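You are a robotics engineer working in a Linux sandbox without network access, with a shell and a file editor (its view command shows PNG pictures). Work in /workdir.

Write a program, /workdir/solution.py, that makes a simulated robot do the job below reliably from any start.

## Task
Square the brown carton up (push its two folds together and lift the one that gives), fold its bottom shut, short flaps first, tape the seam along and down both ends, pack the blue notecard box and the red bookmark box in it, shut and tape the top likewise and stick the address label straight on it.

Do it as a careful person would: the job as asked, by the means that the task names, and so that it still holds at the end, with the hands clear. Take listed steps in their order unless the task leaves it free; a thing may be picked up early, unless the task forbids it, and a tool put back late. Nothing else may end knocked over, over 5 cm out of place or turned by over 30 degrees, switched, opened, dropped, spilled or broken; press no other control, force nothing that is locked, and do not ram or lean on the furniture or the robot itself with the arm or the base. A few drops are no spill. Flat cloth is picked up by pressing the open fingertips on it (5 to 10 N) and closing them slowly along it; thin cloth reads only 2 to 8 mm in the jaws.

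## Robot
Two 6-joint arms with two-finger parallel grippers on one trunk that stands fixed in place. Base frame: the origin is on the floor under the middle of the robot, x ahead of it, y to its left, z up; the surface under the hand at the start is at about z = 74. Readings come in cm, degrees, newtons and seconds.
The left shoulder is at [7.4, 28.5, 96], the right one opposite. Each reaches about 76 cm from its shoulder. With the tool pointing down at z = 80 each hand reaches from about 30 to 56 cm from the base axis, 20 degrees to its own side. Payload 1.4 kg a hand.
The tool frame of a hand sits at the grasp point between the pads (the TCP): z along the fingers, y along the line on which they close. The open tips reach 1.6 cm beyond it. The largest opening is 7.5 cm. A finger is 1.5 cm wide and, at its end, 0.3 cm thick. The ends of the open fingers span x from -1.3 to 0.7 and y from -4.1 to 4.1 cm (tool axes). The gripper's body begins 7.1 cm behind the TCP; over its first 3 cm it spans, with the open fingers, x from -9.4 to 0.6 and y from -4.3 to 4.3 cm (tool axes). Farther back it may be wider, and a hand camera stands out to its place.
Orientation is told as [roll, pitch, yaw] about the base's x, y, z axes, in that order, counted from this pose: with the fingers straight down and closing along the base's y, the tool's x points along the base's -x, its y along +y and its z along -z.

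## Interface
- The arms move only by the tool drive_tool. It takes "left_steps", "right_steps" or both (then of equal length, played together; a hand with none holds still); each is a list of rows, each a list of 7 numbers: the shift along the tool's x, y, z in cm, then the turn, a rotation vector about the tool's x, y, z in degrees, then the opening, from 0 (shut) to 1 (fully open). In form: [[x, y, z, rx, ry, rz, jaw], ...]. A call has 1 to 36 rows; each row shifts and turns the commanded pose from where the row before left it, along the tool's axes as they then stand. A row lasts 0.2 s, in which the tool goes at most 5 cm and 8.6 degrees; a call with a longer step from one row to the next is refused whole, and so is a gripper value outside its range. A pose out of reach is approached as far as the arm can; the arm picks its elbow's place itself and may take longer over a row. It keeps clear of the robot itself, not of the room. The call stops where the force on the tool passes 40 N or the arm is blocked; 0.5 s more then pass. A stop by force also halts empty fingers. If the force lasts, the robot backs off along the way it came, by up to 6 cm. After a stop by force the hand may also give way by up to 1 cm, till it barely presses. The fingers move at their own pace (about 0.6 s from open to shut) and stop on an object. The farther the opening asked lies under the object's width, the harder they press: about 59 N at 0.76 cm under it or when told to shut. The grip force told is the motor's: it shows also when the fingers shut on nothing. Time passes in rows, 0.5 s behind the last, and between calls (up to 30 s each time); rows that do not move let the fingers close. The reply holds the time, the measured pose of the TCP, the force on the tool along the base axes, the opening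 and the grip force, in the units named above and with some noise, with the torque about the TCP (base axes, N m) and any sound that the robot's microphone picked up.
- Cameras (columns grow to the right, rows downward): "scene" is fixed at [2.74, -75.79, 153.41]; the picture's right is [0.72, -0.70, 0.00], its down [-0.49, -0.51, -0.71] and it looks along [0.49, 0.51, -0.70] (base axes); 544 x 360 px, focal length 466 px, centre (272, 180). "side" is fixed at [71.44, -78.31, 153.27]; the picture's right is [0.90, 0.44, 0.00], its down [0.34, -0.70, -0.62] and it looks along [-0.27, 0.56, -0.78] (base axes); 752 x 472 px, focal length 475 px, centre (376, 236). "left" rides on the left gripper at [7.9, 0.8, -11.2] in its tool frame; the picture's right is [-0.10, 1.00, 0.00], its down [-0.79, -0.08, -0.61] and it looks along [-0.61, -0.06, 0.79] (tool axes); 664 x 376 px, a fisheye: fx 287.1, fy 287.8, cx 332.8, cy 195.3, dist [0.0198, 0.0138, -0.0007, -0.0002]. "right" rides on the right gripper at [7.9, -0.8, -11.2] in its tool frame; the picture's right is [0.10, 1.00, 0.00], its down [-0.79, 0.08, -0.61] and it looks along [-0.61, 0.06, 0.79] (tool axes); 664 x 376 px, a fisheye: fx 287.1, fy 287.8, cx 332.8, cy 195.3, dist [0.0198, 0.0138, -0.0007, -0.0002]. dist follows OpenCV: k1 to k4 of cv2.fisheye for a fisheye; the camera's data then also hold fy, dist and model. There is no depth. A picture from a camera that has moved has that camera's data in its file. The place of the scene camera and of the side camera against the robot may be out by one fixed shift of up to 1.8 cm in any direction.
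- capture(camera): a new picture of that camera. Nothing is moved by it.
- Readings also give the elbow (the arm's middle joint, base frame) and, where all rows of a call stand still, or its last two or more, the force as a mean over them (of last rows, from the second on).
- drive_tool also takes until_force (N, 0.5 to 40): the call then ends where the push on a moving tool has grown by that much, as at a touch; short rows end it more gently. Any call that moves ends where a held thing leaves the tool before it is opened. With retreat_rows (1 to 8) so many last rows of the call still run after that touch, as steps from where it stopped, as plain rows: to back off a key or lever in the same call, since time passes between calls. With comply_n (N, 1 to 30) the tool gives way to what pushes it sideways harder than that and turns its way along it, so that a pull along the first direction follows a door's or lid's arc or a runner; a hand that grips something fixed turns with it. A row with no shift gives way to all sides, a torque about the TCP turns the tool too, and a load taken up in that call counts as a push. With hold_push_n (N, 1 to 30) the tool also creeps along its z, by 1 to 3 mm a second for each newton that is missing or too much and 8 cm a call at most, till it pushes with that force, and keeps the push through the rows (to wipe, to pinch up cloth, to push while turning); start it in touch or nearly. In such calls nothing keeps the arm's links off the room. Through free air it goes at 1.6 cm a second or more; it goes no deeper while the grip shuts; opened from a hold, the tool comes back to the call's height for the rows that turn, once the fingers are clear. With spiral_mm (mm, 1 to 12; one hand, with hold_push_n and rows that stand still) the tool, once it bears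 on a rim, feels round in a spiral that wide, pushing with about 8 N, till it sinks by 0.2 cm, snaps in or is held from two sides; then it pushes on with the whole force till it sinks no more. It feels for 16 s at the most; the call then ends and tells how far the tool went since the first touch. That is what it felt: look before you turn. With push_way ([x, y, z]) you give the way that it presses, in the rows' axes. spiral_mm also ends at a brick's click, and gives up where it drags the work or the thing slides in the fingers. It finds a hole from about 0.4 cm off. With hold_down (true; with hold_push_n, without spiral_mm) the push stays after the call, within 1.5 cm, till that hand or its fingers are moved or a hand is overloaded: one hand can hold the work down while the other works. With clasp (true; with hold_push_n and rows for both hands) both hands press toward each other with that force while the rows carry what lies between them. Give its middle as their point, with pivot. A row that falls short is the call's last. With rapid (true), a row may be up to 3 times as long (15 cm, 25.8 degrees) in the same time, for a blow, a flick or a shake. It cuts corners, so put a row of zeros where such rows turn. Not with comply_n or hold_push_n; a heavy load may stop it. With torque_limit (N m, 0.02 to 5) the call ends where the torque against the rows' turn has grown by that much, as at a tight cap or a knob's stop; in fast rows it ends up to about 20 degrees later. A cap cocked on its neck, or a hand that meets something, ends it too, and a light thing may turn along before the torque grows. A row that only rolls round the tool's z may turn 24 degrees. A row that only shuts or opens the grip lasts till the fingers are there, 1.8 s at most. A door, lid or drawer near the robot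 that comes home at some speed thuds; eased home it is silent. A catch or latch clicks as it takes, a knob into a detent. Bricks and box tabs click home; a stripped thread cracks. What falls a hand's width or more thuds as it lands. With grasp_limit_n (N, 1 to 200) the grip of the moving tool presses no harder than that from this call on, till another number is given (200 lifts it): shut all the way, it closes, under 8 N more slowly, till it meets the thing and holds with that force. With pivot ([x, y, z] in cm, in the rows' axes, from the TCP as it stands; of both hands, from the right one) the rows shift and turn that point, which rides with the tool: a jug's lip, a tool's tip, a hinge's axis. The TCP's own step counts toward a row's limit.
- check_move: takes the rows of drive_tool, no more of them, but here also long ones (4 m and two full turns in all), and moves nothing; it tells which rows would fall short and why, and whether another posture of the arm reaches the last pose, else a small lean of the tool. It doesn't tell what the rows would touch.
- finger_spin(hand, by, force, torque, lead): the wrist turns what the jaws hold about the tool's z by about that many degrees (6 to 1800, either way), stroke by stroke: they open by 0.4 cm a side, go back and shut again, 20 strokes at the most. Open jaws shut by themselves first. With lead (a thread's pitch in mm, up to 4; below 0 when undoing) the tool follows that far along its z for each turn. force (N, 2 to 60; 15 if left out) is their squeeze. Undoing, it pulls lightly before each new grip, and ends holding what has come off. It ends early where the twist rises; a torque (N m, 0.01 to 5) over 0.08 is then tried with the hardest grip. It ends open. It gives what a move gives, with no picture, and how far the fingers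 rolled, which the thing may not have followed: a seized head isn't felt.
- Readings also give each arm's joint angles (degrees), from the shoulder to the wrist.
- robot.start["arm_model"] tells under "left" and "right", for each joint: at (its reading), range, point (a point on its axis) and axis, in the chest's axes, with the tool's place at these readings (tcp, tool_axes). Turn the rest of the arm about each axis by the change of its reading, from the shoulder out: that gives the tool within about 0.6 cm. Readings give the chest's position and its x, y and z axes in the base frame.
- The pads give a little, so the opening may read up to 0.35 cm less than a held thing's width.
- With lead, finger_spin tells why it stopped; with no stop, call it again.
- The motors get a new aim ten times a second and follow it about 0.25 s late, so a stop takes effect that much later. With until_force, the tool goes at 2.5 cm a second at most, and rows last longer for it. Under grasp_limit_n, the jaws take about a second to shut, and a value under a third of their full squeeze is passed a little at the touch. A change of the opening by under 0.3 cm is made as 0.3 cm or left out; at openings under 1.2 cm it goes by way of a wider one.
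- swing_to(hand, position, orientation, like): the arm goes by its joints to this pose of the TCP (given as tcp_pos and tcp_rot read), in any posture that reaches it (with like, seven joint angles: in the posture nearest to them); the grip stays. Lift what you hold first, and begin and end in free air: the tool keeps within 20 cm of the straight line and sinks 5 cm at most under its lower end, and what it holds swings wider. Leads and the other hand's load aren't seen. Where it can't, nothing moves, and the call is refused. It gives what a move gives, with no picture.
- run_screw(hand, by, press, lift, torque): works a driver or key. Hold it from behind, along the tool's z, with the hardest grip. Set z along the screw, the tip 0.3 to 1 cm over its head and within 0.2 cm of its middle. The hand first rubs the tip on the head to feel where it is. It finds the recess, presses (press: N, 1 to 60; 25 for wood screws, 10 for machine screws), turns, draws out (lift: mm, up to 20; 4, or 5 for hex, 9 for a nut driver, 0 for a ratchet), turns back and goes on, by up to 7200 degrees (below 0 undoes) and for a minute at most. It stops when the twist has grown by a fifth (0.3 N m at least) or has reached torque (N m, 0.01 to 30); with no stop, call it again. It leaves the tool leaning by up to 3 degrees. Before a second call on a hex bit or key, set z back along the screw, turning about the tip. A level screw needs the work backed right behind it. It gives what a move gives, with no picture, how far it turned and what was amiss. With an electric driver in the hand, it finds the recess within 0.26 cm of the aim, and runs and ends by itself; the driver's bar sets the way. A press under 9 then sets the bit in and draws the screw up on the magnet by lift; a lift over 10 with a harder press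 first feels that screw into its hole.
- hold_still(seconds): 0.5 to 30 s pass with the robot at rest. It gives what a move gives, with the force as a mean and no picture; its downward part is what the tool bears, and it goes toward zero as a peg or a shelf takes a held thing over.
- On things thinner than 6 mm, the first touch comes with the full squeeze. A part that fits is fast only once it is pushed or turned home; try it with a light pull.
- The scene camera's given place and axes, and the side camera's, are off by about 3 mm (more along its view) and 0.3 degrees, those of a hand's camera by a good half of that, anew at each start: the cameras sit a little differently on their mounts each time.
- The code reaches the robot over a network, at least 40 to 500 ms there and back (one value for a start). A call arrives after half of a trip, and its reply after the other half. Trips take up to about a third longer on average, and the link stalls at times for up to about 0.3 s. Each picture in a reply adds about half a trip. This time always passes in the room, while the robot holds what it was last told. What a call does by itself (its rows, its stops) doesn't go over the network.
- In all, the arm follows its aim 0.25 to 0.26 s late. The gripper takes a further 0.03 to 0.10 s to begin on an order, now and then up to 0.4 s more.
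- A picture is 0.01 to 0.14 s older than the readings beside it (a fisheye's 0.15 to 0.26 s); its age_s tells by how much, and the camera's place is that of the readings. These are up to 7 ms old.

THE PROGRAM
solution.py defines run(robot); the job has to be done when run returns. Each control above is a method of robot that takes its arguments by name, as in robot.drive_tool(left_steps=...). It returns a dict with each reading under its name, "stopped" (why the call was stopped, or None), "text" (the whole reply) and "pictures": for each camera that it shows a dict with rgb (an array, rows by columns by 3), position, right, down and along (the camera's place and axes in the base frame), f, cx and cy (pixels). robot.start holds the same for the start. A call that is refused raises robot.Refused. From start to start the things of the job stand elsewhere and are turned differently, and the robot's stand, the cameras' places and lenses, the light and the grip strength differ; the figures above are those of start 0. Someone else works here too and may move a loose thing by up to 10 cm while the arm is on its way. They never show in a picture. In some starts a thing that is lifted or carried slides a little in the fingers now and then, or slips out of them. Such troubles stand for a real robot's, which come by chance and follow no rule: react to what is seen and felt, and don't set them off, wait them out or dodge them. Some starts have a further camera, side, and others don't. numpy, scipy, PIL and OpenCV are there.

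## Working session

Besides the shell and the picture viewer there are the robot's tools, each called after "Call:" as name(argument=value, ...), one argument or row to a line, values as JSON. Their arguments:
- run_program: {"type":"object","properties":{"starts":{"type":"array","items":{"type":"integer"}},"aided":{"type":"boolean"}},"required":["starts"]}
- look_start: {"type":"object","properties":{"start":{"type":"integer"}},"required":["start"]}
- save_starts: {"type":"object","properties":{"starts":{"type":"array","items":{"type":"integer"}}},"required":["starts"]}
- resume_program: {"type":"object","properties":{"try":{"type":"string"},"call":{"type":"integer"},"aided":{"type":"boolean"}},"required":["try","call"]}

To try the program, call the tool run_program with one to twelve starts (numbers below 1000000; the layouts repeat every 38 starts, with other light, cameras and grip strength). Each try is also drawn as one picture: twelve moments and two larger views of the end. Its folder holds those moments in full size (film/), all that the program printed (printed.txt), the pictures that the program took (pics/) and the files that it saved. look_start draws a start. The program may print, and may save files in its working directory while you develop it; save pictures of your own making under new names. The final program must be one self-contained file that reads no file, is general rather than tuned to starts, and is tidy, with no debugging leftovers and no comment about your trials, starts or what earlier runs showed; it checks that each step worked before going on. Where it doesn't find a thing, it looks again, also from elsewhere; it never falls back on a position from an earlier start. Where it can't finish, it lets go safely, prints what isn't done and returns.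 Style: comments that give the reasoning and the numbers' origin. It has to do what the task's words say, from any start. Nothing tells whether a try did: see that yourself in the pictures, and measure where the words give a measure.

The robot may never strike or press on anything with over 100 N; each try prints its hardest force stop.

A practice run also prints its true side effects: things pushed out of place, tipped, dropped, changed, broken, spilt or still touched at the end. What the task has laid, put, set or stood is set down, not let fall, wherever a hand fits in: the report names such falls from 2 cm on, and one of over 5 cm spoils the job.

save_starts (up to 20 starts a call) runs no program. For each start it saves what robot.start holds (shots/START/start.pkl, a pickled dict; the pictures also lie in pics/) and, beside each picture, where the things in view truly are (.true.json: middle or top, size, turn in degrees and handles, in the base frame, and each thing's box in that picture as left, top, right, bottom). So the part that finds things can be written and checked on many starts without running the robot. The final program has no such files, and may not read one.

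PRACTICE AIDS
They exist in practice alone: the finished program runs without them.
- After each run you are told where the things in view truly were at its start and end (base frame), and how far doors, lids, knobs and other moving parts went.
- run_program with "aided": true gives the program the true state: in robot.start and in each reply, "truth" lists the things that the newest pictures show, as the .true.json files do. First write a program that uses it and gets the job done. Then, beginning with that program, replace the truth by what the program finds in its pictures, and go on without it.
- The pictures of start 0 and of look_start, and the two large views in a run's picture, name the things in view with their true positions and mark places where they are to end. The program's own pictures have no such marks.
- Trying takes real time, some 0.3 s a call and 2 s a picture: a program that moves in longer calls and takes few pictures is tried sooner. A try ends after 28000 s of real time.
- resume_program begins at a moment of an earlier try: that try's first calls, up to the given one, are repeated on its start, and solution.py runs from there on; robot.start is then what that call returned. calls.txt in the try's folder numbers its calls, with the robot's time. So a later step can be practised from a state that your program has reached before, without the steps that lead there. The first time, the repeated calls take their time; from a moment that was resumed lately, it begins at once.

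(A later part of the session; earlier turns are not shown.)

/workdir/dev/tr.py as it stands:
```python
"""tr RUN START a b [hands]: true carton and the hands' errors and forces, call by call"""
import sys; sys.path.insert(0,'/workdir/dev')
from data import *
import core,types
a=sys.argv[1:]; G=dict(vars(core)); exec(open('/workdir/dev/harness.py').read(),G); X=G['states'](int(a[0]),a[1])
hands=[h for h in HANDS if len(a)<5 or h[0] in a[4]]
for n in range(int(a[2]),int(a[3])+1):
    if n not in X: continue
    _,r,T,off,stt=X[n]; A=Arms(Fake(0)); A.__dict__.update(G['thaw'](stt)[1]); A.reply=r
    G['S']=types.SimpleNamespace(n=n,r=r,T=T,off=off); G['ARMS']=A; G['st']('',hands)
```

```bash
cd /workdir && python3 dev/tr.py 104 101 174 205 2>&1 | cut -c1-260; sed -n 175,206p runs/104_start101/calls.txt | cut -c1-100 | head -5
```

```text
#174  c[46.0 -14.6 86.1] hd135 dz0.00 th90 sh74 B:0,-0,0,-4 T:0,0,1,0 L e[-0.0 -0.1 -0.1] F[-0.0 0.2 0.2] w3.7 R e[-0.2 0.1 -0.0] F[0.1 -0.1 0.0] w1.0
#175  c[46.0 -14.6 86.1] hd135 dz0.00 th90 sh74 B:0,-0,0,-4 T:0,0,1,0 L e[-0.2 0.0 0.2] F[0.3 -0.2 -0.5] w5.3 R e[-0.2 0.1 -0.0] F[0.1 -0.1 0.0] w1.0
#176  c[46.0 -14.6 86.1] hd135 dz0.00 th90 sh74 B:0,-0,0,-4 T:0,0,1,0 L e[-0.1 0.0 0.3] F[0.2 -0.3 -0.7] w5.3 R e[-0.2 0.1 -0.0] F[0.1 -0.2 0.0] w1.0
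#177  c[46.0 -14.6 86.1] hd135 dz0.00 th90 sh74 B:0,-0,0,-4 T:0,0,1,0 L e[-0.1 -0.0 0.3] F[0.2 -0.2 -0.7] w5.3 R e[-0.2 0.1 0.3] F[0.4 -0.0 -0.9] w5.3
#178  c[46.0 -14.6 86.1] hd135 dz0.00 th90 sh74 B:0,-0,0,-4 T:0,0,1,0 L e[-0.2 -0.0 -0.1] F[0.1 0.1 0.2] w5.3 R e[0.0 -0.0 -0.2] F[-0.1 -0.1 0.5] w5.3
#179  c[46.0 -14.5 86.1] hd135 dz0.00 th90 sh74 B:0,-0,0,-4 T:0,0,1,0 L e[-0.1 -0.0 -0.1] F[0.1 0.1 0.3] w5.3 R e[0.0 -0.1 -0.3] F[-0.3 -0.0 0.9] w0.3
#180  c[46.0 -14.5 86.1] hd135 dz0.00 th90 sh74 B:0,-0,0,-4 T:0,0,1,0 L e[-0.1 -0.0 -0.1] F[0.1 0.1 0.3] w5.3 R e[0.0 -0.1 -0.3] F[-0.3 -0.0 0.9] w0.3
#181  c[46.2 -14.7 86.2] hd135 dz0.00 th90 sh74 B:-19,0,0,-4 T:0,0,1,0 L e[-0.1 -0.0 -0.2] F[0.2 0.2 0.5] w0.3 R e[0.2 -0.2 -0.3] F[-0.6 0.2 1.0] w0.3
#182  c[46.2 -14.7 86.2] hd135 dz0.00 th90 sh74 B:-19,0,0,-4 T:0,0,1,0 L e[-0.1 -0.0 -0.2] F[0.2 0.2 0.6] w0.3 R e[0.2 -0.2 -0.3] F[-0.6 0.3 0.9] w0.3
#183  c[46.1 -14.4 86.4] hd135 dz-0.03 th90 sh90 B:-17,-1,0,-4 T:0,0,1,1 L e[-0.4 0.4 -0.2] F[0.7 -0.5 -0.1] w0.3 R e[0.1 -0.0 0.4] F[0.3 0.3 -0.9] w0.3
#184  c[46.1 -14.4 86.5] hd136 dz-0.02 th90 sh91 B:-17,-1,0,-4 T:0,0,1,1 L e[-0.4 0.3 -0.2] F[4.5 -4.3 -0.1] w0.3 R e[-0.1 0.3 0.3] F[-3.5 3.7 -0.8] w0.3
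#185  c[45.8 -14.6 86.2] hd137 dz0.00 th90 sh89 B:18,1,0,-4 T:0,0,1,1 L e[-0.5 -0.1 -0.3] F[4.0 -3.3 -1.5] w3.3 R e[0.0 0.3 -0.2] F[-3.9 3.1 0.9] w0.3
#186  c[46.0 -14.9 86.2] hd137 dz0.00 th90 sh89 B:34,1,0,-4 T:0,0,1,0 L e[-0.6 0.0 -0.1] F[3.5 -3.1 -3.9] w4.1 R e[0.2 0.1 -0.2] F[-3.6 2.8 0.9] w0.3
#187  c[46.0 -14.8 86.2] hd137 dz-0.01 th90 sh89 B:61,0,0,-4 T:0,0,1,0 L e[-0.4 -0.1 -0.3] F[2.2 -1.9 -4.9] w4.1 R e[0.2 0.1 -0.1] F[-2.5 2.0 0.5] w0.3
#188  c[46.0 -14.8 86.2] hd137 dz-0.00 th90 sh89 B:83,1,0,-4 T:0,0,1,1 L e[-0.4 -0.1 -0.2] F[0.8 -0.6 -5.9] w3.6 R e[0.2 0.0 -0.2] F[-1.2 0.7 0.7] w0.3
#189  c[46.0 -14.8 86.2] hd137 dz-0.01 th90 sh89 B:84,1,0,-4 T:0,0,1,2 L e[-0.2 -0.1 1.7] F[0.2 -0.7 -10.3] w2.6 R e[0.2 -0.2 -0.1] F[0.2 -0.5 0.5] w0.3
#190  c[46.2 -14.7 86.2] hd136 dz0.00 th90 sh90 B:90,0,0,-5 T:0,0,0,4 L e[0.3 0.0 3.0] F[-1.5 -0.3 -14.3] w2.6 R e[0.4 -0.5 -0.3] F[2.0 -2.2 1.0] w0.3
#191  c[46.0 -14.8 86.2] hd137 dz-0.01 th90 sh89 B:68,-0,0,-4 T:0,0,0,1 L e[-0.5 0.4 -0.5] F[1.0 -0.9 -1.3] w4.1 R e[0.2 0.0 -0.0] F[-0.8 0.6 0.3] w0.3
#192  c[45.8 -14.7 86.2] hd138 dz-0.01 th90 sh92 B:82,-0,0,-4 T:0,0,1,1 L e[-0.5 0.5 -0.1] F[1.0 -1.3 -6.0] w3.6 R e[0.1 0.2 -0.1] F[-0.8 0.4 0.4] w0.3
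#193  c[45.9 -14.8 86.2] hd138 dz-0.01 th90 sh93 B:83,0,0,-4 T:0,0,1,1 L e[-0.2 0.2 1.8] F[0.2 -1.3 -10.2] w2.6 R e[0.3 -0.1 -0.2] F[0.1 -0.6 0.7] w0.3
#194  c[45.9 -14.8 86.2] hd138 dz-0.00 th90 sh93 B:83,0,0,-5 T:0,0,1,1 L e[0.2 -0.2 3.5] F[-0.9 -0.7 -15.1] w2.5 R e[0.3 -0.3 -0.2] F[1.8 -2.3 0.9] w0.3
#195  c[45.7 -14.6 86.2] hd137 dz-0.01 th90 sh90 B:68,-0,0,-4 T:0,0,1,1 L e[-0.3 0.2 -0.3] F[0.7 -0.7 -1.4] w4.1 R e[-0.1 0.1 -0.2] F[-0.7 0.4 0.4] w0.3
#196  c[45.5 -14.5 86.2] hd137 dz0.00 th90 sh87 B:84,-0,-1,-4 T:0,0,1,2 L e[-0.5 0.2 -0.2] F[1.0 -1.0 -5.6] w3.6 R e[-0.2 0.3 -0.2] F[-0.6 0.2 0.7] w0.3
#197  c[45.7 -14.4 86.2] hd137 dz0.00 th90 sh87 B:85,-0,-1,-4 T:0,0,1,2 L e[-0.2 0.1 1.7] F[0.4 -1.3 -10.0] w2.6 R e[-0.1 0.0 -0.3] F[0.5 -0.8 0.7] w0.3
#198  c[45.7 -14.3 86.2] hd136 dz-0.01 th90 sh88 B:87,-0,-1,-4 T:0,0,1,4 L e[0.3 0.1 3.3] F[-1.0 -1.0 -14.5] w2.5 R e[-0.1 -0.1 -0.1] F[2.5 -2.4 0.2] w0.3
#199  c[45.8 -14.8 86.2] hd138 dz-0.01 th90 sh88 B:50,0,-1,-4 T:0,0,1,1 L e[-0.0 -0.1 -0.2] F[-0.2 0.4 0.7] w2.6 R e[0.2 0.0 -0.2] F[-0.5 -0.1 0.7] w0.3
#200  c[45.9 -14.9 86.1] hd138 dz0.00 th90 sh88 B:50,0,-1,-4 T:0,0,1,1 L e[-0.0 -0.1 -0.3] F[-0.3 0.4 0.8] w2.6 R e[0.1 0.0 -0.2] F[-0.4 -0.1 0.7] w4.5
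#201  c[45.9 -14.9 86.1] hd138 dz0.00 th90 sh88 B:50,0,-1,-4 T:0,0,1,1 L e[-0.0 -0.1 -0.3] F[-0.3 0.4 0.8] w2.6 R e[-0.1 0.3 -0.3] F[-0.3 -0.5 1.0] w4.5
#202  c[45.9 -14.9 86.1] hd138 dz0.00 th90 sh88 B:50,0,-1,-4 T:0,0,1,1 L e[-0.1 0.1 -0.2] F[-0.0 0.1 0.5] w4.1 R e[-0.1 0.3 -0.3] F[-0.3 -0.5 0.9] w4.5
#203  c[45.9 -14.9 86.1] hd138 dz0.00 th90 sh88 B:50,0,-1,-4 T:0,0,1,1 L e[-0.1 0.1 -0.4] F[-0.1 0.3 1.0] w4.1 R e[-0.1 0.3 -0.3] F[-0.3 -0.5 0.9] w4.5
#204  c[45.9 -14.9 86.1] hd138 dz0.00 th90 sh88 B:50,0,-1,-4 T:0,0,1,1 L e[-0.1 0.1 -0.4] F[-0.1 0.3 1.0] w4.1 R e[-0.0 0.2 0.0] F[0.0 -0.3 0.0] w6.0
#205  c[45.9 -14.9 86.1] hd138 dz0.00 th90 sh88 B:50,0,-1,-4 T:0,0,1,1 L e[-0.1 0.1 -0.4] F[-0.1 0.3 1.0] w4.1 R e[0.0 0.3 0.3] F[0.2 -0.3 -0.7] w6.0
175 354.0 s drive_tool
176 358.0 s drive_tool
177 361.5 s drive_tool
178 362.7 s drive_tool
179 363.9 s drive_tool
```

```bash
cd /workdir && python3 dev/tr.py 104 104 172 203 2>&1 | cut -c1-260; sed -n '/^def st/,/^def [a-z]*(/p' dev/harness.py | head -40
```

```text
#172  c[40.3 -18.7 86.1] hd129 dz0.00 th90 sh72 B:0,-0,0,-3 T:0,-0,1,0 L e[0.1 0.0 -0.2] F[-0.1 0.1 0.4] w3.7 R e[-0.1 -0.0 -0.4] F[-0.6 -0.7 1.8] w0.0
#173  c[40.3 -18.7 86.1] hd129 dz0.00 th90 sh72 B:0,-0,0,-3 T:0,-0,1,0 L e[0.1 -0.0 -0.2] F[-0.1 0.1 0.4] w3.7 R e[-0.2 0.1 -0.1] F[0.1 -0.2 0.2] w5.2
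#174  c[40.3 -18.7 86.1] hd129 dz0.00 th90 sh72 B:0,-0,0,-3 T:0,-0,1,0 L e[0.1 0.0 0.2] F[-0.0 -0.2 -0.4] w5.2 R e[-0.2 0.1 -0.1] F[0.1 -0.1 0.1] w5.2
#175  c[40.3 -18.7 86.1] hd129 dz0.00 th90 sh72 B:0,-0,0,-3 T:0,-0,1,0 L e[0.1 0.0 -0.1] F[-0.1 0.1 0.3] w5.2 R e[0.0 0.1 -0.2] F[-0.3 -0.2 0.7] w5.2
#176  c[40.2 -18.6 86.2] hd129 dz0.00 th90 sh72 B:0,0,0,-3 T:0,-0,1,0 L e[0.1 0.0 -0.1] F[-0.1 0.0 0.3] w5.2 R e[0.1 -0.0 -0.3] F[-0.6 -0.0 1.3] w0.2
#177  c[40.2 -18.6 86.2] hd129 dz0.00 th90 sh72 B:0,0,0,-3 T:0,-0,1,0 L e[0.1 0.0 -0.1] F[-0.1 0.0 0.3] w5.2 R e[0.1 -0.1 -0.3] F[-0.6 0.0 1.3] w0.2
#178  c[40.3 -18.9 86.2] hd129 dz-0.00 th90 sh72 B:-19,1,0,-3 T:0,-0,1,0 L e[-0.0 0.0 -0.2] F[-0.1 0.1 0.4] w0.2 R e[0.1 -0.3 -0.3] F[-0.7 0.4 1.1] w0.2
#179  c[40.3 -18.9 86.2] hd129 dz-0.00 th90 sh72 B:-19,1,0,-3 T:0,-0,1,0 L e[-0.0 0.0 -0.2] F[-0.1 0.1 0.4] w0.2 R e[0.1 -0.3 -0.3] F[-0.7 0.4 1.1] w0.2
#180  c[40.1 -18.6 86.3] hd129 dz-0.02 th90 sh92 B:-17,-1,0,-3 T:0,-0,1,1 L e[-0.4 0.5 -0.1] F[0.7 -0.9 -0.5] w0.2 R e[-0.3 -0.1 0.0] F[0.4 0.3 -0.5] w0.2
#181  c[40.1 -18.6 86.2] hd129 dz-0.01 th90 sh92 B:-17,-0,0,-3 T:0,-0,1,1 L e[-0.3 0.5 -0.1] F[4.1 -5.2 -0.4] w0.2 R e[-0.2 0.2 -0.1] F[-3.4 4.0 0.1] w0.2
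#182  c[40.0 -19.0 86.2] hd132 dz0.00 th90 sh90 B:17,1,0,-3 T:0,-0,1,1 L e[-0.4 -0.2 -0.3] F[3.7 -3.6 -1.3] w3.3 R e[0.1 0.1 -0.3] F[-3.9 3.6 1.2] w0.2
#183  c[40.0 -19.1 86.2] hd132 dz0.00 th90 sh89 B:34,1,0,-3 T:0,-0,1,1 L e[-0.6 0.1 -0.1] F[3.6 -3.7 -4.0] w4.1 R e[0.1 0.0 -0.3] F[-3.5 3.2 1.4] w0.2
#184  c[40.0 -19.1 86.2] hd132 dz-0.00 th90 sh89 B:63,1,0,-3 T:0,-0,1,1 L e[-0.3 -0.1 -0.4] F[2.2 -2.0 -4.6] w4.1 R e[0.2 0.0 -0.3] F[-2.7 2.3 1.2] w0.2
#185  c[40.0 -19.1 86.2] hd132 dz-0.00 th90 sh90 B:83,1,0,-3 T:0,-0,1,1 L e[-0.4 -0.0 -0.1] F[1.1 -0.9 -6.2] w3.6 R e[0.2 -0.0 -0.3] F[-1.5 0.8 1.4] w0.2
#186  c[40.1 -19.2 86.2] hd132 dz-0.00 th90 sh90 B:84,1,0,-4 T:0,-0,1,2 L e[-0.3 -0.1 1.7] F[0.7 -0.9 -10.6] w2.6 R e[0.2 -0.3 -0.3] F[-0.1 -0.4 1.2] w0.2
#187  c[40.2 -19.0 86.1] hd131 dz0.00 th90 sh90 B:88,1,0,-4 T:0,-0,-0,3 L e[0.2 -0.2 3.2] F[-0.6 -0.3 -15.0] w2.6 R e[0.3 -0.5 -0.4] F[1.7 -2.4 1.4] w0.2
#188  c[40.0 -19.1 86.2] hd131 dz-0.00 th90 sh90 B:69,0,0,-3 T:0,-0,1,1 L e[-0.4 0.3 -0.5] F[0.9 -1.0 -1.3] w4.1 R e[0.1 -0.1 -0.3] F[-1.2 0.8 1.0] w0.2
#189  c[39.8 -18.9 86.1] hd132 dz0.00 th90 sh93 B:81,0,0,-3 T:0,-0,1,1 L e[-0.5 0.4 0.0] F[1.4 -1.7 -6.2] w3.6 R e[0.0 0.1 -0.3] F[-1.2 0.6 1.1] w0.2
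#190  c[40.0 -19.0 86.2] hd132 dz-0.00 th90 sh93 B:82,0,0,-4 T:0,-0,1,1 L e[-0.1 0.3 1.9] F[0.8 -1.8 -10.8] w2.6 R e[0.2 -0.2 -0.4] F[-0.2 -0.6 1.4] w0.2
#191  c[40.0 -19.0 86.2] hd132 dz-0.00 th90 sh93 B:83,0,0,-5 T:0,-0,1,1 L e[0.1 -0.1 3.5] F[-0.0 -1.2 -15.8] w2.6 R e[0.3 -0.3 -0.4] F[1.6 -2.6 1.4] w0.2
#192  c[39.8 -18.9 86.2] hd132 dz0.00 th90 sh90 B:69,-0,0,-3 T:0,-0,1,1 L e[-0.5 0.2 -0.4] F[1.1 -0.9 -1.5] w4.1 R e[0.0 0.1 -0.3] F[-1.0 0.4 1.0] w0.2
#193  c[39.8 -18.8 86.1] hd132 dz0.00 th90 sh87 B:85,-0,0,-3 T:0,-0,1,2 L e[-0.5 0.4 -0.3] F[1.2 -1.3 -5.4] w3.6 R e[-0.1 0.1 -0.3] F[-1.0 0.4 1.1] w0.2
#194  c[40.0 -18.8 86.1] hd132 dz0.00 th90 sh87 B:87,0,0,-4 T:0,-0,1,3 L e[-0.3 0.3 1.5] F[0.8 -1.6 -9.7] w2.5 R e[0.1 -0.1 -0.3] F[-0.1 -0.7 1.3] w0.2
#195  c[40.0 -18.7 86.1] hd131 dz0.00 th90 sh87 B:90,0,0,-4 T:0,-0,0,3 L e[0.0 -0.0 3.0] F[-0.1 -1.0 -14.1] w2.5 R e[0.1 -0.2 -0.3] F[1.6 -2.5 1.3] w0.2
#196  c[40.1 -19.3 86.2] hd132 dz-0.00 th90 sh88 B:51,1,0,-3 T:0,-0,1,1 L e[-0.0 -0.1 -0.1] F[-0.1 0.4 0.4] w2.6 R e[0.3 -0.1 -0.3] F[-1.0 0.2 1.4] w0.2
#197  c[39.9 -19.2 86.1] hd133 dz0.00 th90 sh88 B:51,0,0,-3 T:0,-0,1,1 L e[-0.0 -0.1 -0.1] F[-0.1 0.4 0.4] w2.6 R e[0.1 0.1 -0.2] F[-0.5 -0.2 0.9] w4.5
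#198  c[39.9 -19.2 86.1] hd133 dz0.00 th90 sh88 B:51,0,0,-3 T:0,-0,1,1 L e[-0.0 -0.1 -0.1] F[-0.1 0.4 0.4] w2.6 R e[-0.1 0.1 -0.5] F[-0.5 -0.3 1.8] w4.5
#199  c[39.9 -19.2 86.1] hd133 dz0.00 th90 sh88 B:51,0,0,-3 T:0,-0,1,1 L e[-0.0 0.0 0.0] F[0.1 -0.1 -0.1] w4.1 R e[-0.1 0.1 -0.5] F[-0.5 -0.3 1.7] w4.5
#200  c[39.9 -19.2 86.1] hd133 dz0.00 th90 sh88 B:51,0,0,-3 T:0,-0,1,1 L e[-0.0 -0.1 -0.1] F[0.0 0.2 0.2] w4.1 R e[-0.1 0.1 -0.5] F[-0.5 -0.3 1.7] w4.5
#201  c[39.9 -19.2 86.1] hd133 dz0.00 th90 sh88 B:51,0,0,-3 T:0,-0,1,1 L e[-0.0 -0.1 -0.1] F[0.0 0.2 0.2] w4.1 R e[-0.1 0.0 -0.3] F[-0.2 -0.1 0.8] w6.0
#202  c[39.9 -19.2 86.1] hd133 dz0.00 th90 sh88 B:51,0,0,-3 T:0,-0,1,1 L e[-0.0 -0.1 -0.1] F[0.0 0.2 0.2] w4.1 R e[-0.1 0.2 -0.1] F[-0.2 -0.3 0.5] w6.0
#203  c[39.9 -19.2 86.1] hd133 dz0.00 th90 sh88 B:51,0,0,-3 T:0,-0,1,1 L e[-0.2 -0.1 0.0] F[0.3 0.1 -0.1] w4.1 R e[-0.1 0.2 -0.1] F[-0.1 -0.3 0.4] w6.0
def state(w):
    cut=lambda o,*k:{n:v for n,v in vars(o).items() if n not in k}
    return freeze((cut(w,'robot','arms','eyes'),cut(w.arms,'robot','reply','random'),cut(w.eyes,'robot','arms')))
class Spy:
    def __init__(s,robot):
        s.robot=robot; s.start=robot.start; s.Refused=robot.Refused; s.T={}; s.work=None; s.r=robot.start; s.n=0; s.off=np.zeros(3); s.note(robot.start)
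    def note(s,r):
        for t in r.get('truth',[]) or []: s.T[t['name']]=t
        if 't' in r: s.r=r
        if LIVE and s.work:
            with open('states.pkl','ab') as f: pickle.dump((s.n,{k:v for k,v in s.r.items() if k not in('pictures','text','truth')},s.T,s.off,state(s.work)),f)
        if r.get('stopped'): print(f'   #{s.n} STOP',r['stopped'])
        if LIVE and r.get('heard'): print(f'   #{s.n} HEARD',r['heard'])
        for k in r:
            if 'reach' in k or 'short' in k: print(f'   #{s.n} SHORT',k,r[k])
        return r
    def __getattr__(s,n):
        def call(**kw): r=getattr(s.robot,n)(**kw); s.n+=1; return s.note(r)
        return call
def states(run,start='*'):
def st(tag='',hands=HANDS,carton=True):
    o=f'#{S.n} {tag}'
    if carton and 'brown carton right wall' in S.T and 'brown carton left wall' in S.T and 'brown carton back wall' in S.T:
        c,d,n,u=tframe(); g=lambda n:f"{S.T.get('brown carton '+n,{}).get('now',np.nan):.0f}"
        o+=f" c{f1(c)} hd{heading(d):.0f} dz{d[2]:.2f} th{np.degrees(np.arctan2(-u[2],u@np.cross(d,Z))):.0f} sh{g('left wall')} B:"+','.join(g(w+' bottom flap') for w in('left','right','front','back'))+' T:'+','.join(g(w+' top flap') for w in('left','right','front','back'))
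    for h in([hands] if isinstance(hands,str) else hands):
        m=ARMS.measured(h)
        o+=f" {h[0].upper()} e{f1(m.tip-ARMS.aim[h].tip)} F{f1(push(h))} w{S.r[h+'_grip_width']:.1f}"
    print(o)
def bel():
```

```bash
cd /workdir && cat src/10_arm.py
```

```text
# ---------------------------------------------------------------- the arms

# Lengths and limits as robot.start["arm_model"] gives them. The joints are counted alike for
# both arms: heading, shoulder, elbow, wrist pitch, wrist yaw (0 = straight), roll.
UPPER_ARM, FOREARM, ELBOW_SET, WRIST_LINK = 26.4, 25.23, 13.76, 7.42
TCP_FROM_WRIST = vec(4.46, 0, 16.6)
LOWEST = vec(-140, -88, 15, -88, -88, -118)
HIGHEST = vec(140, 118, 175, 88, 88, 118)
# N cm per degree: how far the joints trail their command under a load.
STIFFNESS = vec(140, 140, 140, 18, 18, 18)
# Beyond that, gears and links give by this share more, which the readings do not show.
UNREAD_GIVE = 0.046
TIP = vec(0, 0, 1.6)
OPENING = 7.5
# The beam that carries the arms, and the mast on it.
TRUNK = (Box(vec(0, 0, 84), np.eye(3), vec(15, 45, 5)), Box(vec(-6, 0, 130), np.eye(3), vec(4, 4, 45)))


@dataclass
class Mount:
    """Where an arm's shoulder stands, how it leans, and by how much each joint's reading is off."""
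    place: np.ndarray
    turn: np.ndarray = field(default_factory=lambda: np.eye(3))
    offsets: np.ndarray = field(default_factory=lambda: np.zeros(6))


# What the robot believes of itself; its readings and commands are in these terms.
BELIEVED = {"left": Mount(vec(6, 30, 96)), "right": Mount(vec(6, -30, 96))}


def joints_for(mount, place, turn):
    """The joint angles for one pose of the TCP or a whole array of them."""
    x, y, height = ((place - turn @ TCP_FROM_WRIST - mount.place) @ mount.turn).T
    swing, turn = np.arctan2(y, x), mount.turn.T @ turn
    # The tool's axes by their parts outwards from the shoulder, sideways and up.
    out = turn[..., 0, :].T * np.cos(swing) + turn[..., 1, :].T * np.sin(swing)
    side = turn[..., 1, :].T * np.cos(swing) - turn[..., 0, :].T * np.sin(swing)
    up = turn[..., 2, :].T
    pitch, yaw = np.arctan2(out[2], -up[2]), np.arcsin(np.clip(side[2], -1, 1))
    back = -out * np.cos(pitch) - up * np.sin(pitch)
    reach, height = np.hypot(x, y) - 2 - WRIST_LINK * np.sin(pitch), height + WRIST_LINK * np.cos(pitch)
    span = (reach ** 2 + height ** 2 - UPPER_ARM ** 2 - FOREARM ** 2) / (2 * UPPER_ARM * FOREARM)
    bend = np.arccos(np.clip(span, -1, 1))
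    lean = np.arctan2(reach, height) - np.arctan2(FOREARM * np.sin(bend), UPPER_ARM + FOREARM * np.cos(bend))
    q = np.degrees([swing, lean, bend, np.pi - pitch - lean - bend, yaw, np.arctan2(-back[1], back[0])])
    return q.T + vec(0, 0, ELBOW_SET, -ELBOW_SET, 0, 0) - mount.offsets


def slack(q):
    """Degrees left to the nearest joint limit; below 0 the pose is out of reach."""
    return np.minimum(q - LOWEST, HIGHEST - q).min(axis=-1)


class Posture:
    """Where the links are, for one set of joint angles or a whole array of them."""

    def __init__(self, mount, q):
        a = np.moveaxis(q + mount.offsets, -1, 0)[..., None]
        ahead, left, up = mount.turn.T
        out = ahead * cos(a[0]) + left * sin(a[0])
        side = cross(up, out)

        def in_plane(from_up):
            return out * sin(from_up) + up * cos(from_up)

        self.root = mount.place
        self.shoulder = mount.place + 2 * out
        self.elbow = self.shoulder + UPPER_ARM * in_plane(a[1])
        self.forearm_root = self.elbow + 6 * in_plane(a[1] + a[2] - 90)
        self.knuckle = self.elbow + FOREARM * in_plane(a[1] + a[2] - ELBOW_SET)
        link = in_plane(a[1] + a[2] + a[3])
        self.front = in_plane(a[1] + a[2] + a[3] - 90)
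        self.wrist = self.knuckle + WRIST_LINK * link
        z = link * cos(a[4]) + side * sin(a[4])
        x = -self.front * cos(a[5]) - cross(z, self.front) * sin(a[5])
        self.turn = np.stack([x, cross(z, x), z], axis=-1)
        self.place = self.wrist + self.turn @ TCP_FROM_WRIST
        self.joint_axes = (up, side, side, side, self.front, z)

    def torques(self, force, point):
        pivots = (self.root, self.shoulder, self.elbow, self.knuckle, self.wrist, self.wrist)
        return vec([axis @ cross(point - pivot, force) for axis, pivot in zip(self.joint_axes, pivots)])

    def sag(self):
        """How far the arm's own weight turns each joint without its reading showing it."""
        weights = ((13, (self.shoulder + self.elbow) / 2, 2), (12, (self.elbow + self.knuckle) / 2, 3),
                   (4, self.wrist, 4), (10, self.wrist + self.turn @ vec(1, 0, 5), 6))
        torque = sum(self.torques(-weight * Z, point) * (np.arange(6) < joints)
                     for weight, point, joints in weights)
        return UNREAD_GIVE * torque / STIFFNESS

    def balls(self, in_hand):
        """Centres and radii of balls that fill the arm; in_hand lists those of the tool."""
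        links = [(self.shoulder + (self.elbow - self.shoulder) * k, 4.5) for k in (0.3, 0.55, 0.8, 1)]
        links += [(self.forearm_root + (self.knuckle - self.forearm_root) * k, 3.8)
                  for k in np.linspace(0, 1, 6)]
        links += [(self.wrist + 6 * self.front, 4.3), (self.knuckle + 4 * self.front, 3)]
        held = self.place[..., None, :] + in_hand[:, :3] @ np.swapaxes(self.turn, -1, -2)
        centres = np.concatenate([np.stack([c for c, _ in links], axis=-2), held], axis=-2)
        return centres, np.r_[[r for _, r in links], in_hand[:, 3]]


@lru_cache
def hand_balls(jaw):
    """The gripper as balls (x, y, z, radius in the tool frame): wedge fingers, body, camera."""
    gap = jaw * OPENING / 2
    balls = [(-4.46, 0, z, 3.2) for z in (-11, -14, -17)]
    balls += [(2, 0, -12.5, 1), (4.5, 0, -12.5, 1), (8.3, 0, -12.6, 2.1)]
    balls += [(x, y, -8.6, 1.9) for x in (-7.9, -4.4, -0.9) for y in (-2.8, 2.8)]
    balls += [(x, y, -7.7, 0.8) for x in (-8.8, -6.1, -2.7, 0) for y in (-3.7, 3.7)]
    for s in (-1, 1):
        balls += [(-0.2, s * (gap + 0.15), 0.9, 0.7), (-0.6, s * (gap + 0.3), -0.8, 1.1)]
        balls += [(x, s * (0.8 * gap + 0.5), -3, 1.3) for x in (-0.6, -2.6)]
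        balls += [(x, s * (0.6 * gap + 0.9), -5.6, 1.5) for x in (-0.8, -4.4)]
    return vec(balls)


# So many of an arm's balls come before those of the fingers.
ABOVE_FINGERS = 32


def gaps_to(balls, boxes):
    """The gap to each part of the trunk and to each box."""
    centres, radii = balls
    # The first two balls, next to the shoulder, always lie close to the trunk.
    gaps = [(box.distance(centres[..., 2:, :]) - radii[2:]).min(axis=-1) for box in TRUNK]
    return vec(gaps + [(box.distance(centres) - radii).min(axis=-1) for box in boxes])


def gap_between(first, second):
    apart = np.linalg.norm(first[0][..., None, :] - second[0][..., None, :, :], axis=-1)
    return (apart - first[1][:, None] - second[1]).min(axis=(-1, -2))


def other_than(hand):
    return HANDS[hand == "left"]


@dataclass
class Aim:
    """A pose for the TCP, the jaws' opening, and a force to exert through a point in the tool's frame."""
    place: np.ndarray
    turn: np.ndarray
    jaw: float = None
    force: np.ndarray = field(default_factory=lambda: np.zeros(3))
    contact: np.ndarray = field(default_factory=TIP.copy)

    def shifted(self, by):
        return replace(self, place=self.place + by)

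    def backed(self, by):
        return Aim(self.place - by * self.turn[:, 2], self.turn, self.jaw)

    def lifted(self, by):
        """Open fingers leave a thing upwards, unless one of them is under it."""
        return self.shifted(by * Z) if abs(self.turn[2, 1]) < 0.4 else self.backed(by)

    def towards(self, other, k):
        return Aim(self.place + k * (other.place - self.place),
                   self.turn @ turned(k * turn_of(self.turn.T @ other.turn)),
                   other.jaw, self.force + k * (other.force - self.force), other.contact)

    @property
    def tip(self):
        return self.place + self.turn @ TIP


def tips_at(point, turn, jaw=None, force=(0, 0, 0)):
    return Aim(point - turn @ TIP, turn, jaw, vec(force))


@dataclass
class Load:
    """What a hand carries, in its tool frame."""
    weight: float = 0.0
    centre: np.ndarray = field(default_factory=lambda: np.zeros(3))
    balls: np.ndarray = field(default_factory=lambda: np.zeros((0, 4)))


class Arms:
    """Moves the arms to absolute poses, allowing for their softness and keeping clear of things."""

    def __init__(self, robot):
        self.robot = robot
        self.reply = robot.start
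        self.mount = dict(BELIEVED)
        self.load = {hand: Load() for hand in HANDS}
        self.command = {hand: self.reading(hand) for hand in HANDS}
        self.aim = {hand: self.measured(hand) for hand in HANDS}
        self.random = np.random.default_rng(0)
        self.heard = ""
        # Hands whose command is known only roughly, as the robot has cut their rows short.
        self.adrift = set()

    def reading(self, hand):
        turn = Rotation.from_euler("xyz", self.reply[hand + "_tcp_rot"], degrees=True).as_matrix()
        return Aim(vec(self.reply[hand + "_tcp_pos"]), turn @ DOWN, min(1.0, self.width(hand) / OPENING))

    def bent_joints(self, hand, reading):
        """The joint angles behind a reading, with what they give unseen under weight and load."""
        q, commanded = (joints_for(BELIEVED[hand], a.place, a.turn) for a in (reading, self.command[hand]))
        return q + Posture(BELIEVED[hand], q).sag() + UNREAD_GIVE * (q - commanded)

    def measured(self, hand):
        """Where the tool truly is."""
        reading = self.reading(hand)
        posture = Posture(self.mount[hand], self.bent_joints(hand, reading))
        return Aim(posture.place, posture.turn, reading.jaw)

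    def short_of(self, hand, aim):
        """In free air the soft arm comes to rest within 1.5 cm of its aim."""
        return np.linalg.norm(self.measured(hand).place - aim.place)

    def width(self, hand):
        return max(0.0, self.reply[hand + "_grip_width"])

    def joints(self, hand, aim=None):
        """The joint angles for an aim, the present one if none is given, or for a list of them."""
        aim = aim or self.aim[hand]
        if isinstance(aim, list):
            aim = Aim(vec([one.place for one in aim]), vec([one.turn for one in aim]))
        return joints_for(self.mount[hand], aim.place, aim.turn)

    def command_for(self, hand, aim, load=None):
        """The joints are springs: to exert a force, command them that far beyond the pose."""
        q = self.joints(hand, aim)
        # A joint that stops a few degrees short does less harm than a move that is given up halfway.
        if slack(q) < -7:
            raise Failed(f"the {hand} hand cannot reach {aim.place.round()}")
        posture, load = Posture(self.mount[hand], q), load or self.load[hand]
        torque = posture.torques(aim.force, aim.place + aim.turn @ aim.contact)
        torque += posture.torques(load.weight * Z, aim.place + aim.turn @ load.centre)
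        q = q - posture.sag() + (1 + UNREAD_GIVE) * torque / STIFFNESS
        posture = Posture(BELIEVED[hand], np.clip(q, LOWEST + 1.5, HIGHEST - 1.5))
        return Aim(posture.place, posture.turn, aim.jaw)

    def move(self, step=2.0, turn=6.0, options=None, **ways):
        """Run through lists of aims, one list a hand, together; False if the robot stopped early."""
        ways = {hand: way if isinstance(way, list) else [way] for hand, way in ways.items()}
        rows = {hand: [] for hand in ways}
        last = {hand: (self.aim[hand], self.command[hand]) for hand in ways}
        for aims in zip(*ways.values()):
            new, count = {}, 1
            for hand, aim in zip(ways, aims):
                aim = replace(aim, jaw=last[hand][0].jaw) if aim.jaw is None else aim
                new[hand] = (aim, self.command_for(hand, aim))
                before, after = last[hand][1], new[hand][1]
                count = max(count, np.linalg.norm(after.place - before.place) / step,
                            np.linalg.norm(turn_of(before.turn.T @ after.turn)) / turn)
            count = int(np.ceil(count - 1e-6))
            for hand in ways:
                rows[hand] += [tuple(a.towards(b, k / count) for a, b in zip(last[hand], new[hand]))
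                               for k in range(1, count + 1)]
            last = new
        for first in range(0, len(rows[hand]), 36):
            pressing = {other: aim for other, aim in self.aim.items() if other not in ways and aim.force.any()}
            if self.send({hand: r[first:first + 36] for hand, r in rows.items()}, options or {}):
                continue
            stop = self.reply["stopped"] or ""
            if "left the tool" not in stop:
                return False
            if any(self.load[hand].weight for hand in ways if hand in stop or len(ways) == 1):
                raise Slipped(stop)
            # The robot also says so when card that lay between open fingers moves away.
            row = re.search(r"row (\d+)", stop)
            done = min(first + (int(row[1]) if row else 36), len(rows[hand]) - 1)
            ways = {hand: [aim for aim, _ in r[done:]] for hand, r in rows.items()}
            return self.move(step, turn, options, **ways, **{h: [aim] * len(ways[hand]) for h, aim in pressing.items()})
        return True

    def send(self, rows, options):
        steps = {}
        for hand, pairs in rows.items():
            steps[hand + "_steps"] = []
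            for aim, command in pairs:
                before = self.command[hand]
                row = [*((command.place - before.place) @ before.turn),
                       *turn_of(before.turn.T @ command.turn), command.jaw]
                steps[hand + "_steps"].append([float(v) for v in row])
                self.aim[hand], self.command[hand] = aim, command
        self.reply = self.robot.drive_tool(**steps, **options)
        self.heard += str(self.reply.get("heard") or "")
        self.adrift |= {hand for hand in rows if any(key.startswith(hand + " hand out of reach") for key in self.reply)}
        if self.reply["stopped"]:
            # After a stop the robot counts its rows from where the tools stand.
            self.adrift = set(HANDS)
            for hand in HANDS:
                self.command[hand] = replace(self.reading(hand), jaw=self.aim[hand].jaw)
                self.aim[hand] = replace(self.measured(hand), jaw=self.aim[hand].jaw)
        return not self.reply["stopped"]

    def anchor(self, hand):
        """Rows are relative, so an error in the command would stay. In free air, give it absolutely."""
        command = self.command[hand]
        angles = Rotation.from_matrix(command.turn @ DOWN).as_euler("xyz", degrees=True)
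        with suppress(self.robot.Refused):
            self.reply = self.robot.swing_to(hand=hand, position=command.place.tolist(), orientation=angles.tolist(),
                                             like=self.reply[hand + "_joint angles"])
            self.adrift.discard(hand)

    def grip(self, hand, jaw, **options):
        """Open or shut the jaws and return what they then hold."""
        self.move(options=options, **{hand: replace(self.aim[hand], jaw=jaw)})
        return self.width(hand)

    def balls(self, hand, q, jaw=None, load=None):
        in_hand = hand_balls(self.aim[hand].jaw if jaw is None else jaw)
        return Posture(self.mount[hand], q).balls(np.r_[in_hand, (load or self.load[hand]).balls])

    def commanded_balls(self, hand, way, load=None):
        """The arm along a way as the robot sees it when it keeps its arms apart: at its commands."""
        commands = [self.command_for(hand, aim, load) for aim in way]
        q = joints_for(BELIEVED[hand], vec([one.place for one in commands]), vec([one.turn for one in commands]))
        return Posture(BELIEVED[hand], q).balls(hand_balls(0))

    def gaps(self, hand, q, boxes, jaw=None):
        """The gaps between that arm, at joint angles q, and the trunk, the boxes and its twin."""
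        balls, other = self.balls(hand, q, jaw), other_than(hand)
        return np.r_[gaps_to(balls, boxes), [gap_between(balls, self.balls(other, self.joints(other)))]]

    def clearance(self, hand, q, boxes, jaw=None):
        return self.gaps(hand, q, boxes, jaw).min(axis=0)

    def ease(self, boxes, touched=(), loads=None, **ways):
        """The room in cm that the ways would leave; 4 degrees of a joint or 0.5 cm of reach count as 1.

        The fingers and their load may meet the touched boxes, and the hand come 2 cm closer to them.
        """
        room, balls = np.inf, []
        for hand, way in ways.items():
            way = way if isinstance(way, list) else [way]
            q = self.joints(hand, way)
            unreached = (UPPER_ARM + FOREARM) * (1 - cos((q[:, 2].min() - ELBOW_SET) / 2))
            room = min(room, slack(q).min() / 4, 2 * unreached)
            if room < 0:
                return room - 5
            centres, radii = self.balls(hand, q, max(aim.jaw or 0 for aim in way), (loads or {}).get(hand))
            balls.append((centres, radii))
            room = min(room, gaps_to(balls[-1], boxes).min(),
                       gaps_to((centres[:, :ABOVE_FINGERS], radii[:ABOVE_FINGERS] - 2), touched).min())
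        return min(room, gap_between(*balls).min()) if len(balls) == 2 else room

    def route(self, hand, goal, boxes, jaw, margin):
        """Joint-space corners of a short way to the goal that keeps the margin, or None."""
        start = self.joints(hand)
        lever = vec(1, 1, 0.8, 0.5, 0.45, 0.3)
        ends = [(q, self.gaps(hand, q, boxes, jaw)[:, None] - 0.3) for q in (start, goal)]

        def length(a, b):
            return np.linalg.norm((a - b) * lever, axis=-1)

        def free(a, b):
            q = np.linspace(a, b, int(length(a, b) / 2.5) + 2)
            # Close to its ends the way may pass each thing as closely as they do.
            need = np.min([gaps + 0.12 * length(q, end) for end, gaps in ends], axis=0)
            return (self.gaps(hand, q, boxes, jaw) >= np.minimum(need, margin)).all()

        if free(start, goal):
            return [start, goal]
        for spread in (15, 8, 30, 45):
            mix = self.random.uniform(-0.1, 1.1, (400, 1))
            if spread < 10:
                # Out of a narrow place the way often leads by a point close to it.
                mix = mix.round()
            via = start + mix * (goal - start) + self.random.normal(0, spread, (400, 6))
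            via = via[slack(via) > 6]
            via = via[self.clearance(hand, via, boxes, jaw) > margin]
            via = via[np.argsort(length(via, start) + length(via, goal))][:70]
            near, far = [], []
            for q in via:
                from_start, to_goal = free(start, q), free(q, goal)
                if from_start and to_goal:
                    return [start, q, goal]
                near += [q] * bool(from_start)
                far += [q] * bool(to_goal)
            pairs = sorted(((a, b) for a in near for b in far),
                           key=lambda p: length(start, p[0]) + length(*p) + length(p[1], goal))
            for a, b in pairs[:80]:
                if free(a, b):
                    return [start, a, b, goal]
        return None

    def travel(self, hand, aim, boxes):
        """Go through free air to the aim."""
        goal = self.joints(hand, aim)
        if slack(goal) < 0:
            raise Failed(f"the {hand} hand cannot reach {aim.place.round()}")
        jaw = self.aim[hand].jaw if aim.jaw is None else aim.jaw
        widest = max(jaw, self.aim[hand].jaw)
        for _ in range(3):
            # The tool cuts corners and trails its command by up to 2 cm in a quick move.
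            corners = self.route(hand, goal, boxes, widest, 3) or self.route(hand, goal, boxes, widest, 1)
            if corners is None:
                continue
            q = np.concatenate([np.linspace(a, b, 2 * int(np.abs(a - b).max() / 4) + 3)[1:]
                                for a, b in zip(corners, corners[1:])])
            # A row for every 4 degrees of a joint, and close to things for every 2.
            kept = (np.arange(len(q)) % 2 == 1) | (self.clearance(hand, q, boxes, widest) < 4.5)
            posture = Posture(self.mount[hand], q[kept])
            if self.move(step=4.5, turn=8.4, **{hand: [Aim(p, t, jaw) for p, t in zip(posture.place, posture.turn)]}):
                if hand in self.adrift or self.short_of(hand, aim) > 1.5:
                    self.anchor(hand)
                if self.short_of(hand, aim) < 3.5:
                    return
                break
        raise Failed(f"the {hand} hand finds no free way to {aim.place.round()}")
```

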